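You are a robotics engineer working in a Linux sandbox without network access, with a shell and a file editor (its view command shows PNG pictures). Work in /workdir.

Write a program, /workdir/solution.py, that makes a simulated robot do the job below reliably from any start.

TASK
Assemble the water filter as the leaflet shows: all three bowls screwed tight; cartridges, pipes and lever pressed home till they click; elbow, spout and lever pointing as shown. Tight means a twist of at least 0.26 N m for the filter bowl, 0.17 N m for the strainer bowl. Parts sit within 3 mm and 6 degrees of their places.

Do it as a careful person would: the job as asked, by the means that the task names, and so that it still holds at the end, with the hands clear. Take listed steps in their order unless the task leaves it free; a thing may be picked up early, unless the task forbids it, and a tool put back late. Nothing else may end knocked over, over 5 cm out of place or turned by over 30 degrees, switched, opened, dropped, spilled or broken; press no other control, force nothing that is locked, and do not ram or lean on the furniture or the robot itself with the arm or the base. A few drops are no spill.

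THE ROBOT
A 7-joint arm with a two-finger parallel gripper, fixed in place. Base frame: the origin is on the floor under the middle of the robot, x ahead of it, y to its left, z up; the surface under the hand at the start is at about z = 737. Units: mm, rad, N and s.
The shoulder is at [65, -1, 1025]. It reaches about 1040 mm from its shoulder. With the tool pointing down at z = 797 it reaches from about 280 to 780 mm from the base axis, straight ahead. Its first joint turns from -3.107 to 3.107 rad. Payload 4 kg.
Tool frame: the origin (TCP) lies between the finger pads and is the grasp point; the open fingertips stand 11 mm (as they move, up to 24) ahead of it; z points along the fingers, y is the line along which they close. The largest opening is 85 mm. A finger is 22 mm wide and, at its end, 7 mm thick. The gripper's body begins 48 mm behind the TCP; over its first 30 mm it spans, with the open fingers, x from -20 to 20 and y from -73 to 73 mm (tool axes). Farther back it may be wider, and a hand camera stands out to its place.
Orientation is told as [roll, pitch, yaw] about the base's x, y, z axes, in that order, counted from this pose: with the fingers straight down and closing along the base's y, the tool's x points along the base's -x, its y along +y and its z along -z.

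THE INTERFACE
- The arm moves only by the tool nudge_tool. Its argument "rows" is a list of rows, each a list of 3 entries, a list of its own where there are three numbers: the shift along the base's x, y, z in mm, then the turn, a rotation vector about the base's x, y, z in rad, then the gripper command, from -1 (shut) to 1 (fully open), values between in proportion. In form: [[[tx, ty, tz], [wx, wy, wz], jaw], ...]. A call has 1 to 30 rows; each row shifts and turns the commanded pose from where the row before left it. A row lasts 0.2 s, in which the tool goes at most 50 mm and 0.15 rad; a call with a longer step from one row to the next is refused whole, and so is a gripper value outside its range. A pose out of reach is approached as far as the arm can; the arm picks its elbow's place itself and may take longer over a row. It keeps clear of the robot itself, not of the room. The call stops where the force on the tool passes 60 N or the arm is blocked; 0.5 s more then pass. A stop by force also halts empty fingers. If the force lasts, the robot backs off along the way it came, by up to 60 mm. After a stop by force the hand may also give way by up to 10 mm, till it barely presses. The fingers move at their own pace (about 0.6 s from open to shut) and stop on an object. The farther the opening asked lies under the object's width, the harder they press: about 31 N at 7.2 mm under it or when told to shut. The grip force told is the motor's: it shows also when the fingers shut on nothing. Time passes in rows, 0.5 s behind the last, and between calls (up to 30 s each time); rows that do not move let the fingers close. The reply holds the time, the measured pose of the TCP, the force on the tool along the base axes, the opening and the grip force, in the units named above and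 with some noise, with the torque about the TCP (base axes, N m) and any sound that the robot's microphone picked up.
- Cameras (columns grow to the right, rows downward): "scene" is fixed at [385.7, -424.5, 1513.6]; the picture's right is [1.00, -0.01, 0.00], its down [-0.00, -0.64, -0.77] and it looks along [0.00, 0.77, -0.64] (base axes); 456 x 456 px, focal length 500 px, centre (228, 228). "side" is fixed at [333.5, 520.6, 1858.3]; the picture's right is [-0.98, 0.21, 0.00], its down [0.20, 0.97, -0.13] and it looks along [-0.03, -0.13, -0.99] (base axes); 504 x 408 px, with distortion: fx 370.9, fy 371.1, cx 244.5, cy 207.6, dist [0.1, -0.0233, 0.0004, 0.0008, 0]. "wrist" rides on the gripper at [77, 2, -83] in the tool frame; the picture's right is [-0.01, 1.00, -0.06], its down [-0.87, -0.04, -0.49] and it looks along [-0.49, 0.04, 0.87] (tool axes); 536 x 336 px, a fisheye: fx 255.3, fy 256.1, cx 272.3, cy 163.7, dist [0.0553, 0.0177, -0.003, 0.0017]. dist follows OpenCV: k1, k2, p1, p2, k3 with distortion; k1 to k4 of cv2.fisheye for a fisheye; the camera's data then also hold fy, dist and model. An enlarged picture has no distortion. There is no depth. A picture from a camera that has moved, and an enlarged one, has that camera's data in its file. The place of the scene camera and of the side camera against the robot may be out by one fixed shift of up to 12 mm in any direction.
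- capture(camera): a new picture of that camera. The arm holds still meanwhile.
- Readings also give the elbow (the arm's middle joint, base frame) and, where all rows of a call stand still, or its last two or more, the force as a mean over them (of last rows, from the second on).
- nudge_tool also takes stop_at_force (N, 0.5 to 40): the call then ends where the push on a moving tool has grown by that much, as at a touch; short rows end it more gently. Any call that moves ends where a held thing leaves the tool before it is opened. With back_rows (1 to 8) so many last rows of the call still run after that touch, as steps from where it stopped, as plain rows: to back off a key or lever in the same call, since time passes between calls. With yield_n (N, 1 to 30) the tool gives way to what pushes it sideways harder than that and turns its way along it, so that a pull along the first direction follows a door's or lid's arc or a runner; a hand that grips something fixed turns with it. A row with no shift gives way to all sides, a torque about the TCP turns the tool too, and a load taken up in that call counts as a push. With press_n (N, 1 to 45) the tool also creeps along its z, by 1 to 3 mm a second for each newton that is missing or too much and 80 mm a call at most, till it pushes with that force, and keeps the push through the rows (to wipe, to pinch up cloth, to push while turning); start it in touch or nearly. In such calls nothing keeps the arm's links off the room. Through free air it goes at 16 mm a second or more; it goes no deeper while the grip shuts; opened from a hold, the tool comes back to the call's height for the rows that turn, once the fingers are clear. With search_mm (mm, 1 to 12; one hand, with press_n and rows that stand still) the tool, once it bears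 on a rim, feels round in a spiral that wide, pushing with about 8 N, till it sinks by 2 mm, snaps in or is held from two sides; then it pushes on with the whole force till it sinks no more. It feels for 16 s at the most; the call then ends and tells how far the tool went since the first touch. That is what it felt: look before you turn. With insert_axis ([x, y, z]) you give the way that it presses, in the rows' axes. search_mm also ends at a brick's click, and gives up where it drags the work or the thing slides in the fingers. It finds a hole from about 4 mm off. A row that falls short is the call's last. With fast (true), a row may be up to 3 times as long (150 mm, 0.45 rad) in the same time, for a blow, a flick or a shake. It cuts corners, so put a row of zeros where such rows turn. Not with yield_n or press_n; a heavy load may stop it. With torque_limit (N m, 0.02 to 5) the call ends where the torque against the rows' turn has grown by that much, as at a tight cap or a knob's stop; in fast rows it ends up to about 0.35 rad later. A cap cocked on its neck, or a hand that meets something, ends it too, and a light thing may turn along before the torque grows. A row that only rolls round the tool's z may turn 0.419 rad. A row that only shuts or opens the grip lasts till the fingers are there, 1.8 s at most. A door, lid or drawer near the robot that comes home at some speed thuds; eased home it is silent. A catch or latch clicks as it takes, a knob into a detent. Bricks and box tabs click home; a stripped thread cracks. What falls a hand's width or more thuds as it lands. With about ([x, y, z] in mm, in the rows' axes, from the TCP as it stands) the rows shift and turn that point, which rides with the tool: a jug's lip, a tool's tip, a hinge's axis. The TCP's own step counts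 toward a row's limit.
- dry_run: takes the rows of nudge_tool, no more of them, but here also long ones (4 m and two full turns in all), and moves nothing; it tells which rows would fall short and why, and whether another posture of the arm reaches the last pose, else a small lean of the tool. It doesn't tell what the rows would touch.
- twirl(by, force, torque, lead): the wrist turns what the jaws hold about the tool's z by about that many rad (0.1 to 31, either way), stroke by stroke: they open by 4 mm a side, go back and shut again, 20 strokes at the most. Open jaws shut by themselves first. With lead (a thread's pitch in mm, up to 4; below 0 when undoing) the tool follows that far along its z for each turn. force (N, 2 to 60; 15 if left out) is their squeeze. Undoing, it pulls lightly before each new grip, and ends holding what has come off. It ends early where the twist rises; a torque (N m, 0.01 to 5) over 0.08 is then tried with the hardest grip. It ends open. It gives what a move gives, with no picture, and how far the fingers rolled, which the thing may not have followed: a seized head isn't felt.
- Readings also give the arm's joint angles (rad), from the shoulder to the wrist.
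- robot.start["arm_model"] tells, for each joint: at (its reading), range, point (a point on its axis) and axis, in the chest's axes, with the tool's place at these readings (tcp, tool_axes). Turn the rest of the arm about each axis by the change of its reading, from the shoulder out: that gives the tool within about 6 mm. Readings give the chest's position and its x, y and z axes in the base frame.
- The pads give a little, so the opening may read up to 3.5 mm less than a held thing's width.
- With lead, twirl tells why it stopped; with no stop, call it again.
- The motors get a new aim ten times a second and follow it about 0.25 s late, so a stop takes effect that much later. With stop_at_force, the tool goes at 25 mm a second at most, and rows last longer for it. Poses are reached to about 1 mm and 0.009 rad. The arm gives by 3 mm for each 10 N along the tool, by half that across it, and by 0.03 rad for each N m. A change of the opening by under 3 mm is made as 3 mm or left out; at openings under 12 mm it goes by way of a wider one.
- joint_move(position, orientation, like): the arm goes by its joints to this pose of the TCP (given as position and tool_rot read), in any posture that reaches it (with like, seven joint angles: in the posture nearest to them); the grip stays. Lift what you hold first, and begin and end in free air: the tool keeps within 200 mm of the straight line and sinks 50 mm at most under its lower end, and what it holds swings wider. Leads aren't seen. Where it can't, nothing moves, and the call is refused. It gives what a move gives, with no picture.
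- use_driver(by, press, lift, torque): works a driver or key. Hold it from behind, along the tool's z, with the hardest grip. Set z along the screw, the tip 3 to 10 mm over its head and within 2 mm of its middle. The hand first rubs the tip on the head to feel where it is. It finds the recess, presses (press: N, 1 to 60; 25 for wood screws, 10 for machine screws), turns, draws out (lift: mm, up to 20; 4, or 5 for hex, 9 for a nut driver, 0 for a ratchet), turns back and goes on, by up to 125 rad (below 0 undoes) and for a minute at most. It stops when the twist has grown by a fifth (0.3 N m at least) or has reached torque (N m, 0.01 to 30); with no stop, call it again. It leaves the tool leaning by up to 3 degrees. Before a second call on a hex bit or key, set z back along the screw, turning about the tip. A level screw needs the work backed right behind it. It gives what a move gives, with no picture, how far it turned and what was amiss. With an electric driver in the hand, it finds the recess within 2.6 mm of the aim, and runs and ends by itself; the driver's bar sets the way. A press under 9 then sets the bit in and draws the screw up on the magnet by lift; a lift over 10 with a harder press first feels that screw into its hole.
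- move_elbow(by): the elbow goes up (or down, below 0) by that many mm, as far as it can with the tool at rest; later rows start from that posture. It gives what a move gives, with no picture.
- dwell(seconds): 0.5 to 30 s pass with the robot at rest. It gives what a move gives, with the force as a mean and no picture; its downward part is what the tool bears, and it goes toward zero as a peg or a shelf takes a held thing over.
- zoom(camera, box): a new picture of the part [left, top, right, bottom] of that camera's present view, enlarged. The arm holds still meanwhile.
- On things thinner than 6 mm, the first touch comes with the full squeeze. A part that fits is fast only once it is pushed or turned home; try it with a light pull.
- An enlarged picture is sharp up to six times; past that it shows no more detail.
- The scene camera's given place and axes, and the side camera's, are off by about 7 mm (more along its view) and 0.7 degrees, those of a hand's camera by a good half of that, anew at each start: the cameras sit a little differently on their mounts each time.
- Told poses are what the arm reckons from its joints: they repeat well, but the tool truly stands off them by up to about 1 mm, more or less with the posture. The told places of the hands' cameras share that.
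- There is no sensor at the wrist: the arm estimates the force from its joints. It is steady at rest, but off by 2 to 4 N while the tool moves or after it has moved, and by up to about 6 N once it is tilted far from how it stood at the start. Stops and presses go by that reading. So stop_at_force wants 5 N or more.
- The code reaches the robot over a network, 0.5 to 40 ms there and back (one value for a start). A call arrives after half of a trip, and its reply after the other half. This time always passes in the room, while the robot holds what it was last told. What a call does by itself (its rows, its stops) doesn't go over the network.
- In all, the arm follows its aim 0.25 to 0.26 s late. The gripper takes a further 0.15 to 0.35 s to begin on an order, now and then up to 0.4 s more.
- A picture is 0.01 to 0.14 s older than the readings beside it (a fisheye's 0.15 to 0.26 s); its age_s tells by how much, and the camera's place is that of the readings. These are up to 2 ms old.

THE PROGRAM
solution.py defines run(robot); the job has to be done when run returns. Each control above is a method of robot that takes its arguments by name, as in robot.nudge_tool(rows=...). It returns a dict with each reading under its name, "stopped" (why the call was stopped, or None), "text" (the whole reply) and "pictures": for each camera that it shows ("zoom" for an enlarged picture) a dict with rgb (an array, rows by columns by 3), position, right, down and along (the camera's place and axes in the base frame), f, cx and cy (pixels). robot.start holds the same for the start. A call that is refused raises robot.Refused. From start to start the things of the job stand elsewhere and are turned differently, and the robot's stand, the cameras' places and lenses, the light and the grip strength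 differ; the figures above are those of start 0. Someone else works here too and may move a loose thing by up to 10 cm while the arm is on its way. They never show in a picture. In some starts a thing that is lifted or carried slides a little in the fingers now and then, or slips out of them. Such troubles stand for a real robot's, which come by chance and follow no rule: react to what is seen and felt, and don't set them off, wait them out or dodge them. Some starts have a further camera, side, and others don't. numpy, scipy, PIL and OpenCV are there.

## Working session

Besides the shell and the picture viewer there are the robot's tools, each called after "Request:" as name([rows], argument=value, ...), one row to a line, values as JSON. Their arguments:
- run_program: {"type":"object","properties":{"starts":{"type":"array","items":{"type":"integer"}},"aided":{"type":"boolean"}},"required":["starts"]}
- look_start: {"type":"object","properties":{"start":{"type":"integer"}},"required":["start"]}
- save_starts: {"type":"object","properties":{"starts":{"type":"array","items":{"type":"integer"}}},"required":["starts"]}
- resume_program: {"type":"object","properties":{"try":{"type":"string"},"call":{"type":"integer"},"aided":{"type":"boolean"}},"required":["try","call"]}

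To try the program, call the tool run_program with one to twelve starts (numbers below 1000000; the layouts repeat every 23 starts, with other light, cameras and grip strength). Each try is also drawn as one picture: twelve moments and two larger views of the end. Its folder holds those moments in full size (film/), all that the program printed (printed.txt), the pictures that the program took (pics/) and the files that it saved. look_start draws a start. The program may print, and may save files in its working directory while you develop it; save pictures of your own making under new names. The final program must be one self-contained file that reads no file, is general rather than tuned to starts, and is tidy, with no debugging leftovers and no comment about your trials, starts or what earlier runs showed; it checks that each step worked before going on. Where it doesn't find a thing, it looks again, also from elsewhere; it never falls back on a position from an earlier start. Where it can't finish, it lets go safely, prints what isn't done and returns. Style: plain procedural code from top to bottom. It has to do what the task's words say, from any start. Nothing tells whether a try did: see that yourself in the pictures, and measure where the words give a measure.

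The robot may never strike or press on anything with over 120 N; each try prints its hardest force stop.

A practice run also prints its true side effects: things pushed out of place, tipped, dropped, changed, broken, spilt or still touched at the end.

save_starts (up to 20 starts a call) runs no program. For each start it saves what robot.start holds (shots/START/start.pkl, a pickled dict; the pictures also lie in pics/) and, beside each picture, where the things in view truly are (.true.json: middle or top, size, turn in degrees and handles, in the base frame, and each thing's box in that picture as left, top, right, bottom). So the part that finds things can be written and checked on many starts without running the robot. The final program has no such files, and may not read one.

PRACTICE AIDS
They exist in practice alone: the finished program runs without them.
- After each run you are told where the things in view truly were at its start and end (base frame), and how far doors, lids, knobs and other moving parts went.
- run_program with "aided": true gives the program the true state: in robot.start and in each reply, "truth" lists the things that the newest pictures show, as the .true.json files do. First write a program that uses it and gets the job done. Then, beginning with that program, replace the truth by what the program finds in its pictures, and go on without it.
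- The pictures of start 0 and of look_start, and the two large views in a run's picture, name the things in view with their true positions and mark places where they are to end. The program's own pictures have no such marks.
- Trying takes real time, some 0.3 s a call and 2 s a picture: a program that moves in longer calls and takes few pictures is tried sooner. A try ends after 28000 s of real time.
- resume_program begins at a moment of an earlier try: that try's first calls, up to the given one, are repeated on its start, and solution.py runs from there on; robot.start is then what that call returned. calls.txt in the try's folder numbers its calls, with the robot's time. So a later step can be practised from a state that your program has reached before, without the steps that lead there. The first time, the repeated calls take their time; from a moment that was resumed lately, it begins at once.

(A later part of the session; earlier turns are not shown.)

```bash
cd /workdir && ls && python dev/story.py 025_start36 2>/dev/null | sed -E 's/T\([^)]*\) ?//g' | cut -c1-200 | head -200
```

```text
__pycache__
base.py
build.sh
dev
ed.py
lg.sh
mont.py
ortho0.py
pics
resume.sh
runs
shots
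solution.py
src
start0
t1.py
tmp
== 025_start36
0 ok @64  P0.1 put E33.1/0
1 ok @104  P0.2 put E33.3/0
2 ok @144  P0.8 put pressT E32.9/0
3 ok @184  P1.4 put pressT E32.5/0
4 ok @226 MOVED4 P0.3 put! lay P0.6 put E45.7/0 screwT refindT E37.9/0
5 ok @399 MOVED4 P1.0 put E45.4/0 screwT E38.2/0
6 ok @478  P0.0 put E33.7/0
7 ok @515  p6.1 lay P0.6 put E37.4/0 screwT E33.3/0
8 ok @640  P1.6 put E34.6/0 pressT pp E33.2/0
9 ok @711  p5.4 lay P1.8 put E34.6/0 pressT pp E33.4/0
10 ok @803  P0.5 put pressT E39.6/0
11 ok @843  P0.1 put pressT E33.3/0
```

```bash
cd /workdir && python dev/story.py 025 2>/dev/null | sed -E 's/T\([^)]*\) ?//g' | grep -E "==|!|lost|MOVED|FORCE|pressF|push|NOPLAN|FAIL|left|refind" | cut -c1-220; cat lg.sh; ls runs | tail -15; ls runs/025_start36* | head -20
```

```text
== 025_start31
9 ok @556  p4.6 lay P1.4 #604left lost P1.5 put E34.6/0 pressT pp E33.1/0
== 025_start32
3 ok @174  P2.1 put pressF E36.8/1 pressT push E32.6/1
== 025_start33
2 ok @149  P1.7 put pressF E42.4/1 pressT push E32.9/0
== 025_start34
10 ok @637  P2.4 put E40.7/0 pp E41.1/0 pressT push E39.4/0
== 025_start35
3 ok @173  P1.1 reach! g! P1.1 put pressT E32.5/0
== 025_start36
4 ok @226 MOVED4 P0.3 put! lay P0.6 put E45.7/0 screwT refindT E37.9/0
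5 ok @399 MOVED4 P1.0 put E45.4/0 screwT E38.2/0
== 025_start37
== 025_start38
== 025_start39
== 025_start40
== 025_start41
2 ok @137  P0.8 reach! g! P0.9 put pressT E32.4/0
== 025_start43
10 ok @690  P0.2 put pressF E40.7/0 pressT push E39.3/0
#!/usr/bin/env python3
# usage: lg.sh run [from-pattern [to-pattern]] : compact log
import sys,re,os
t=open(f'/workdir/runs/{sys.argv[1]}/log.txt').read()
if len(sys.argv)>2: t=t[re.search(sys.argv[2],t).start():]
if len(sys.argv)>3 and re.search(sys.argv[3],t): t=t[:re.search(sys.argv[3],t).end()]
for l in t.split('\n'):
    if re.search(r'#\d+ (zoom|dwell|joint)',l) and not re.search(r"\[['\"]",l) or 'REFUSED' in l and 'joint_move' in l: continue
    if not os.environ.get('ALL') and re.search(r'nudge n=\d+  t=',l) and not re.search(r"\[['\"]",l) and not re.search(r'n=3 .* g=([1-9])',l): continue
    l=re.sub(r" q[37]=[-0-9.]+| t=\d+| \([0-9.]+s\)|nudge |'",'',l.strip()).replace(', ',',').replace('stop_at_force','saf')
    print(re.sub(' +',' ',l)[:int(os.environ.get('W',260))])
022_start17
023_start18
024_start0
025_start31
025_start32
025_start33
025_start34
025_start35
025_start36
025_start37
025_start38
025_start39
025_start40
025_start41
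025_start43
c_0.pkl
c_1.pkl
c_10.pkl
c_11.pkl
c_2.pkl
c_3.pkl
c_4.pkl
c_5.pkl
c_6.pkl
c_7.pkl
c_8.pkl
c_9.pkl
calls.txt
f0051.jpg
f0052.jpg
f0053.jpg
f0060.jpg
f0064.jpg
f0070.jpg
f0073.jpg
```

```bash
cd /workdir && cat src/90_steps.py
```

```text
# ---------------------------------------------------------------- the leaflet's steps

def step(kind, place, how, mouth, rest_at, home=DECK, over=None, yaws=(), top=None, pitch=None, twist=None):
    """A part's seat. Its foot meets the seat at the height `mouth`, may be let go at `rest_at` and ends at `home`;
    before that it has to pass `over` what stands there. `top` is where the part may be pushed from above."""
    return Record(kind=kind, place=place[:2], how=how, mouth=mouth, rest_at=rest_at, home=home, over=over or mouth,
                  yaws=yaws, top=top, pitch=pitch, twist=twist)


STEPS = [
    step("seal ring", NECKS[0], "lay", 48.8, 39, top=(0, 0, 4)),
    step("seal ring", NECKS[1], "lay", 48.8, 39, top=(0, 0, 4)),
    step("white cartridge", NECKS[0], "click", 48.8, 44, top=(0, 0, 95)),
    step("black cartridge", NECKS[1], "click", 48.8, 44, top=(0, 0, 95)),
    step("filter bowl", NECKS[0], "screw", 48.8, 43.5, 37.8, over=128, pitch=3.0, twist=0.26),
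    step("filter bowl", NECKS[1], "screw", 48.8, 43.5, 37.8, over=128, pitch=3.0, twist=0.26),
    step("strainer gauze", STRAINER_NECK, "stand", 44.7, 33.5),
    step("strainer bowl", STRAINER_NECK, "screw", 44.7, 38.5, 32.7, over=77, pitch=2.5, twist=0.17),
    step("link pipe", COLLETS[1:3].mean(0), "click", 53, 37, yaws=(0, np.pi), top=(0, 0, 62)),
    step("inlet elbow", COLLETS[0], "click", 53, 37, yaws=(np.pi,), top=(0, 0, 56)),
    step("tap lever", VALVE, "click", 50.5, 43, 39, yaws=(-np.pi / 2,), top=(0, 0, 21)),
    step("curved spout", COLLETS[3], "click", 53, 37, yaws=(0,), top=(30, 0, 156)),
]
DOWN = [0, 0, -1]


def seat_pose(job, seat, height, yaw=0.0):
    return job.manifold @ pose(np.array([*seat.place, height]) * job.scale, turn(Z * yaw))


def bumps(job, part, poses):
    """For each pose of a part on the manifold: infinite where it would touch another part, else zero."""
    return np.where(gaps_of(job, part.kind.balls, np.array(poses), ("manifold", part.name)) < 2, np.inf, 0.0)


def seat_goals(job, part, seat):
    """The poses in which a part may be put on its seat, and what each costs: one that points can be turned later."""
    if len(seat.yaws) != 1:
        return [seat_pose(job, seat, seat.rest_at, yaw) for yaw in seat.yaws or np.arange(24) * np.pi / 12], 0.0
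    off = np.arange(-11, 13) * np.pi / 12
    goals = [seat_pose(job, seat, seat.rest_at, yaw) for yaw in seat.yaws[0] + off]
    return goals, np.where(off == 0, 0.0, 0.6 + 0.15 * np.abs(off) + bumps(job, part, goals))


def foot_height(job, where):
    return (where[2, 3] - job.level) / job.scale


def yaw_of(job, where):
    return bearing((inverse(job.manifold) @ where)[:3, 0])


def yaw_missing(job, seat, where):
    """The turn that would make a part point as the leaflet shows."""
    return min((wrap(yaw - yaw_of(job, where)) for yaw in seat.yaws), key=abs, default=0.0)


def press(job, depth):
    """Pushes down on what should go that deep, harder and harder up to 50 N. True if it clicks.

    The arm gives upward and outward under the push, so its aim goes on well past the part's home and leans inward.
    """
    set_jaws(job, 0.0)
    start, before, inward, unloaded = job.aim, job.clicks, -unit(job.tool[:3, 3] * [1, 1, 0]), job.force[2]
    ends = max(depth, 0) + np.array([15, 25, 35, 45])
    for first, last in zip([0, *ends], ends):
        way = [shifted(start, inward * 0.22 * max(far - depth + 2, 0) - Z * far) for far in np.arange(first, last, 1.25)]
        if not follow(job, way, braced=True, stop_at_force=float(np.clip(50 + unloaded - job.force[2], 5, 40))):
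            break
        if job.clicks > before or start[2, 3] - job.tool[2, 3] > depth + 9:
            break
    glide(job, shifted(job.tool, 0.5 * Z))
    return job.clicks > before


def line_up(job, seat):
    """Holds the part over its seat, with both freshly measured. Gives the yaw to lower it at, or None."""
    for attempt in range(2):
        goal = hover(job, *seat_goals(job, job.held, seat), (seat.over - seat.rest_at) * job.scale + 24)
        if goal is None:
            return None
        yaw, middle = yaw_of(job, goal), on_manifold(job, [seat.place[0] * 0.7, 0, 45])
        if track_manifold(job, [snap(job, goal[:3, 3], 120)] + second_view(job, middle, 130)):
            return yaw
        if attempt == 0 and not refind_manifold(job):
            return None
    return yaw


def ease_over(job, seat, yaw):
    """Works a ring, which the grip makes oval, over the neck's rim: first the side by one finger, then the other."""
    way = [shifted(seat_pose(job, seat, seat.mouth + height, yaw), job.tool[:3, 1] * aside) @ inverse(job.within)
           for aside, height in ((1.5, 1), (1.5, -2), (-1.5, -2), (-1.5, -4.5), (0, -4.5))]
    follow(job, np.repeat(way, 3, 0))


def put_on_seat(job, seat):
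    """Sets the held part on its seat. False if it won't go.

    Where it bears on the rim, the hand feels for the way in; the later attempts also begin a little to each side.
    Feeling may snap a part home, so it is the last resort for one that has yet to be turned.
    """
    entered = seat.mouth - 0.4 * (seat.mouth - seat.rest_at)
    for attempt in range(5):
        yaw = line_up(job, seat)
        if yaw is None:
            return False
        aside = heading(2.1 * attempt) * (1.1 if attempt > 1 else 0.0)
        high, near, close, goal = (shifted(seat_pose(job, seat, height, yaw), aside)
                                   for height in (seat.over + 8, seat.mouth + 10, seat.mouth + 3, seat.rest_at))
        free = lead_to(job, high, stop_at_force=9)
        if free and seat.over > seat.mouth:
            free = lead_to(job, near, stop_at_force=9) and see_in_hand(job)
        if free and lead_to(job, close, stop_at_force=9):
            if seat.how == "lay":
                ease_over(job, seat, yaw)
            smooth = lead_to(job, goal, 1.0, stop_at_force=7)
            feel_from = 0 if seat.how == "screw" else 1 if abs(yaw_missing(job, seat, goal)) < 0.08 else 3
            if foot_height(job, held_pose(job)) > entered and seat.how != "lay" and attempt >= feel_from:
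                stand_still(job, 2, press_n=8, insert_axis=DOWN, search_mm=3)
            if foot_height(job, held_pose(job)) < entered and seat.yaws and not smooth:
                glide(job, shifted(job.tool, Z * min(goal[2, 3] - held_pose(job)[2, 3], 0)), 1.0, stop_at_force=14)
                see_in_hand(job)
            if foot_height(job, held_pose(job)) < entered and np.linalg.norm((held_pose(job) - goal)[:2, 3]) < 6:
                return True
        glide(job, shifted(job.tool, Z * (seat.over + 15 - foot_height(job, held_pose(job))) * job.scale), 10)
    return False


def pick_up(job, part, goals, extra):
    """Finds a loose part and lifts it, in a grip that suits one of some poses. Gives the move begun, or None."""
    if not locate(job, part):
        part.tries += 1
        return None
    moves = plan_moves(job, part, goals, extra)
    if not moves and goals and part.tries:
        make_room(job, part)
    moves = [move for move in moves[:8] if move.cost < moves[0].cost + 2]
    move = moves[2 * (part.tries + part.misses) % len(moves)] if moves else None
    if move is None or not grasp(job, part, move.start, move.grip):
        part.tries += 1
        part.blanks.append(part.last)
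        return None
    low = job.tool
    lifted = glide(job, shifted(job.aim, way_out(low) * 60), 10, stop_at_force=12)
    if (not lifted or "ring" in part.name) and not see_in_hand(job):
        give_up_for_lost(job)
    elif not lifted:
        glide(job, low, stop_at_force=9)
        let_go(job)
    part.tries, part.blanks = (0, []) if job.held else (part.tries + 1, part.blanks)
    return move if job.held else None


def make_room(job, part):
    """Lays aside the loose part that is nearest to one that can't be gripped."""
    others = [other for other in job.parts.values() if other.pose is not None and other is not part
              and not (other.seated or other.racked or other.name == "pipe rack")]
    for other in sorted(others, key=lambda other: np.linalg.norm(other.last - part.last)):
        move = np.linalg.norm(other.last - part.last) < 170 and pick_up(job, other, [], 0.0)
        if move:
            lay_down(job, move.goal)
            return


def bring(job, part, seat):
    """Takes a loose part to its seat, or a stage nearer to it. A push fit that is held true is pressed home at once."""
    move = pick_up(job, part, *seat_goals(job, part, seat))
    clicks = job.clicks
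    if move and move.final and put_on_seat(job, seat):
        where = held_pose(job)
        if seat.how == "click" and held_true(move.grip) and abs(yaw_missing(job, seat, where)) < 0.04:
            press(job, (foot_height(job, where) - seat.home) * job.scale)
            part.tries += 1
        let_go(job)
        part.seated, part.fast = True, seat.how == "click" and job.clicks > clicks
    elif job.held:
        part.misses += move.final
        lay_down(job, None if move.final else move.goal)


def held_true(grip):
    """Whether a grip takes a part by its flanks, over its foot, so that it neither swivels nor tips under a push."""
    return abs(grip.hold[1, 1]) > 0.8 and abs(grip.point[0]) < 12


def examine(job, part, seat):
    """Measures how a part sits on its seat. False if it isn't seen there."""
    for _ in range(2):
        views = close_views(job, part) + second_view(job, part.last, part.kind.size + 40)
        if track_manifold(job, [snap(job, part.pose[:3, 3], 150)]) or not refind_manifold(job):
            break
    height = np.clip(foot_height(job, part.pose), seat.home, seat.mouth)
    where = seat_pose(job, seat, height, yaw_of(job, part.pose))
    poses = [where @ pose(axes=turn(Z * 0.08 * k)) for k in sorted(range(-5, 6), key=abs)] if seat.yaws else [where]
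    if seat.how in ("lay", "stand"):
        poses += [spun @ pose(axes=turn(Y * lean)) for spun in spins(where, 16) for lean in (0.17, 0.34)]
    shifts = (lattice((0, 1), (0, 1), (seat.home, seat.mouth + 3, 1.5)) - Z * height) * job.scale
    others = screens_for(job, part.name)
    where, share = fit_among(views, part.kind, poses, shifts, (1, 1, 3, 0.03, 0.03, 0.1), others, pose(where[:3, 3]))
    if seat.how == "lay":
        flat = fit_pose(views, part.kind, seat_pose(job, seat, seat.home), (1, 1, 0.5, 0.005, 0.005, 0.001), others)
        where, share = flat if flat[1] > max(share - 0.1, SURE) else (where, share)
    seen = share > (SURE if seat.how == "lay" else 0.5)
    if seen:
        set_pose(job, part, where)
    return seen


def sits_right(job, part, seat):
    """Whether a part is seen in its place. The height counts for less where it shows badly or a click vouches for it."""
    off = (part.pose - seat_pose(job, seat, seat.home))[:3, 3] * [1, 1, 0.5 if seat.how in ("lay", "click") else 1]
    upright = angle_between(part.pose[:3, 2], Z) < 0.08
    return np.linalg.norm(off) < 2.6 and upright and abs(yaw_missing(job, seat, part.pose)) < 0.1


def plan_turn(job, part, seat):
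    """A grip of a part on its seat, and the poses by which it turns toward where it should point; or None."""
    grips, plans = grips_of(job, part), []
    start, missing = yaw_of(job, part.pose), yaw_missing(job, seat, part.pose)
    for angle in (missing, missing - np.sign(missing) * 2 * np.pi):
        turns = np.linspace(0, angle, int(abs(angle) / 0.12) + 2)
        way = [part.pose] + [seat_pose(job, seat, seat.rest_at, start + yaw) for yaw in turns]
        if bumps(job, part, way[2:]).any():
            continue
        costs = np.maximum.accumulate(grip_costs(job, part, grips, way))[2:] + abs(angle) / 6
        costs += 2 * np.add.outer(np.abs(angle - turns[1:]) + (turns[1:] != angle), [not held_true(grip) for grip in grips])
        end, grip = np.unravel_index(costs.argmin(), costs.shape)
        plans.append(Record(cost=costs.min(), grip=grips[grip], way=np.array(way[1:end + 3])))
    return min((plan for plan in plans if np.isfinite(plan.cost)), key=lambda plan: plan.cost, default=None)


def point_and_press(job, part, seat):
    """Turns a part that stands loose on its seat, and presses it home once it points as it should. True if it clicks."""
    plan, clicked = plan_turn(job, part, seat), False
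    if plan is None or not grasp(job, part, part.pose, plan.grip):
        return False
    follow(job, plan.way @ inverse(job.within), torque_limit=0.6)
    for _ in range(3):
        if job.reply["stopped"] or not see_in_hand(job):
            break
        missing = yaw_missing(job, seat, held_pose(job))
        if not 0.025 < abs(missing) < 0.2:
            if abs(missing) < 0.2 and held_true(plan.grip):
                clicked = press(job, (foot_height(job, held_pose(job)) - seat.home) * job.scale)
            break
        glide(job, turned_about(job.aim, plan.way[-1, :3, 3], Z * missing), torque_limit=0.6)
    let_go(job)
    part.seated = True
    return clicked


def push_from_above(job, part, seat):
    """Pushes a part home with the fingertips: shut for a push fit, astride the neck for a ring. True if it clicks."""
    top, opening = carry(part.pose, np.multiply(seat.top, job.scale)), 0.0
    if seat.how == "lay":
        top, opening = seat_pose(job, seat, seat.mouth + 8)[:3, 3], 44.4 * job.scale + 3
    tools = np.array(spins(pose(top + Z * (fingertip(opening) + 3), FINGERS_DOWN), 24))
    costs = pose_costs(job, part, tools, opening) + 20 * np.abs(tools[:, :3, 0] @ part.pose[:3, 2])
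    tool, clicked = tools[costs.argmin()], False
    set_jaws(job, opening)
    if np.isinf(costs.min()) or not travel(job, shifted(tool, 30 * Z)):
        return False
    if glide(job, tool, 10, stop_at_force=9):
        if seat.how == "lay":
            glide(job, shifted(tool, Z * ((seat.home - seat.mouth - 3) * job.scale - 3)), 1.0, stop_at_force=14)
            set_jaws(job, opening + 16)
        else:
            clicked = press(job, (foot_height(job, part.pose) - seat.home) * job.scale + 3)
    rise(job)
    return clicked


def clear_sweep(job, part, place, width):
    """With the fingers down round a part: the pose where the longest clear roll begins, and how long that is."""
    tools = np.array(spins(pose(place, FINGERS_DOWN), 120))
    clear = np.isfinite(pose_costs(job, part, tools, width, -3.5)) & (np.abs(joints_for(job.arm, tools)[0][:, 6]) < 2.7)
    runs = [np.argmin(np.roll(clear, -k)) for k in range(len(tools))]
    return tools[np.argmax(runs)], (max(runs) - 1) * 2 * np.pi / len(tools)


def screw_tight(job, part, seat):
    """Screws a bowl down stroke by stroke: briskly while it runs free, then slowly till it resists.

    In the slow part the hand also bears down, so that the manifold doesn't turn along. As the reading wavers, it has
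    to stand well over the twist asked three or four times in a row; or, where the pads slip at less, to balk at the
    very start of three strokes running.
    """
    width, lead = 2 * part.kind.radius - 1, seat.pitch / (2 * np.pi)
    top = seat_pose(job, seat, foot_height(job, part.pose))[:3, 3] + Z * part.kind.height
    start, sweep = clear_sweep(job, part, top + Z * (fingertip(width) - 20), width)
    free = (foot_height(job, part.pose) - seat.home - 1.5) * job.scale / lead
    set_jaws(job, width + 10)
    if sweep < 0.5 or not travel(job, shifted(start, 45 * Z)):
        return False

    def roll(first, last, pace, limit, bear=0.0):
        """Rolls down the thread or back; gives how far into the stroke the hand then is."""
        angles = np.linspace(first, last, int(abs(last - first) / pace) + 2)[1:]
        for some in np.array_split(angles, len(angles) // 28 + 1):
            way = [start @ pose(Z * (max(a, first) * lead + bear), turn(Z * a)) for a in some]
            if not follow(job, way, braced=True, torque_limit=limit):
                break
        return some.mean() + wrap(bearing((inverse(start) @ job.tool)[:3, 0]) - some.mean())

    tight, balks, ready = False, 0, glide(job, start, 12, stop_at_force=9)
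    while ready and not tight:
        set_jaws(job, width - 3)
        angle, stops = roll(0.0, min(free, sweep), 0.145, seat.twist + 0.3) if free > 0.1 else 0.0, []
        if angle < sweep - 0.1:
            set_jaws(job, 0.0)
        while angle < sweep - 0.1 and not tight and len(stops) < 5:
            angle = roll(angle, sweep - 0.05, 0.04, seat.twist + 0.1, 5)
            stops.append(angle)
            proof = 0
            while "torque" in str(job.reply["stopped"]) and not tight:
                before, angle = angle, roll(angle, min(angle + 0.2, sweep + 0.03), 0.008, seat.twist + 0.25, 5)
                proof += 1.5 if angle - before < 0.05 else 1
                tight = proof >= 4 and "torque" in str(job.reply["stopped"])
        balks = balks + 1 if stops and stops[0] < 0.25 else 0
        tight = tight or balks == 3
        set_jaws(job, width + 10)
        free -= max(angle, 0.5)
        if not tight:
            ready = free > -20 and roll(angle, 0.0, 0.145, 1.0) < 0.1
            start = start @ pose(Z * angle * lead)
    rise(job)
    return tight


def fasten(job, part, seat):
    """Does what a part that is on its seat still needs. True if it clicked or came tight."""
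    if seat.how == "screw":
        return screw_tight(job, part, seat)
    part.tries += 1
    if seat.yaws and (part.tries % 2 or abs(yaw_missing(job, seat, part.pose)) > 0.06):
        return point_and_press(job, part, seat)
    if seat.how == "click" or seat.how == "lay" and part.tries < 3:
        return push_from_above(job, part, seat)
    part.seated, part.tries = False, 0
    return False


def check_seat(job, part, seat):
    """Looks whether a part that was left on its seat, or lost over it, is there."""
    if part.pose is None:
        set_pose(job, part, seat_pose(job, seat, seat.rest_at, *seat.yaws[:1]))
    part.seated = True
    if not (examine(job, part, seat) or examine(job, part, seat)):
        part.seated, part.strayed = False, True
        set_pose(job, part, None)


def do_step(job, seat):
    """Carries out one step of the leaflet, with fresh tries till it is seen to have worked. False if it never is."""
    parts = [part for part in job.parts.values() if seat.kind in part.name and not part.seated]
    for _ in range(14):
        part = min(parts, key=lambda part: (not part.seated, part.tries, not part.strayed))
        if part.pose is None and part.tries > 1:
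            break
        if part.seated:
            part.fast = fasten(job, part, seat) or part.fast
        else:
            bring(job, part, seat)
        lost = part.pose is None and part.last is not None
        if part.seated or lost and np.linalg.norm((part.last - seat_pose(job, seat, 0)[:3, 3])[:2]) < 25:
            check_seat(job, part, seat)
        if part.seated and sits_right(job, part, seat) and (part.fast or seat.how in ("lay", "stand")):
            return True
    return False


def stand_clear(job):
    """Puts down what is held and takes the open hand up and away from the work."""
    if job.held:
        lay_down(job)
    glide(job, shifted(job.aim, Z * max(job.level + 260 - job.tool[2, 3], 1)), stop_at_force=12)
    set_jaws(job, FULL_OPENING)


def run(robot):
    job, left = begin(robot), list(STEPS)
    try:
        views = learn_room(job)
        if not views:
            job = begin(robot)
            views = learn_room(job)
        if views:
            take_stock(job, views)
            while left and do_step(job, left[0]):
                left.pop(0)
    except robot.Refused as refusal:
        print("The robot refused a call:", refusal)
    stand_clear(job)
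    print("Not done: " + ", ".join(seat.kind for seat in left) if left else "The water filter is assembled.")
```

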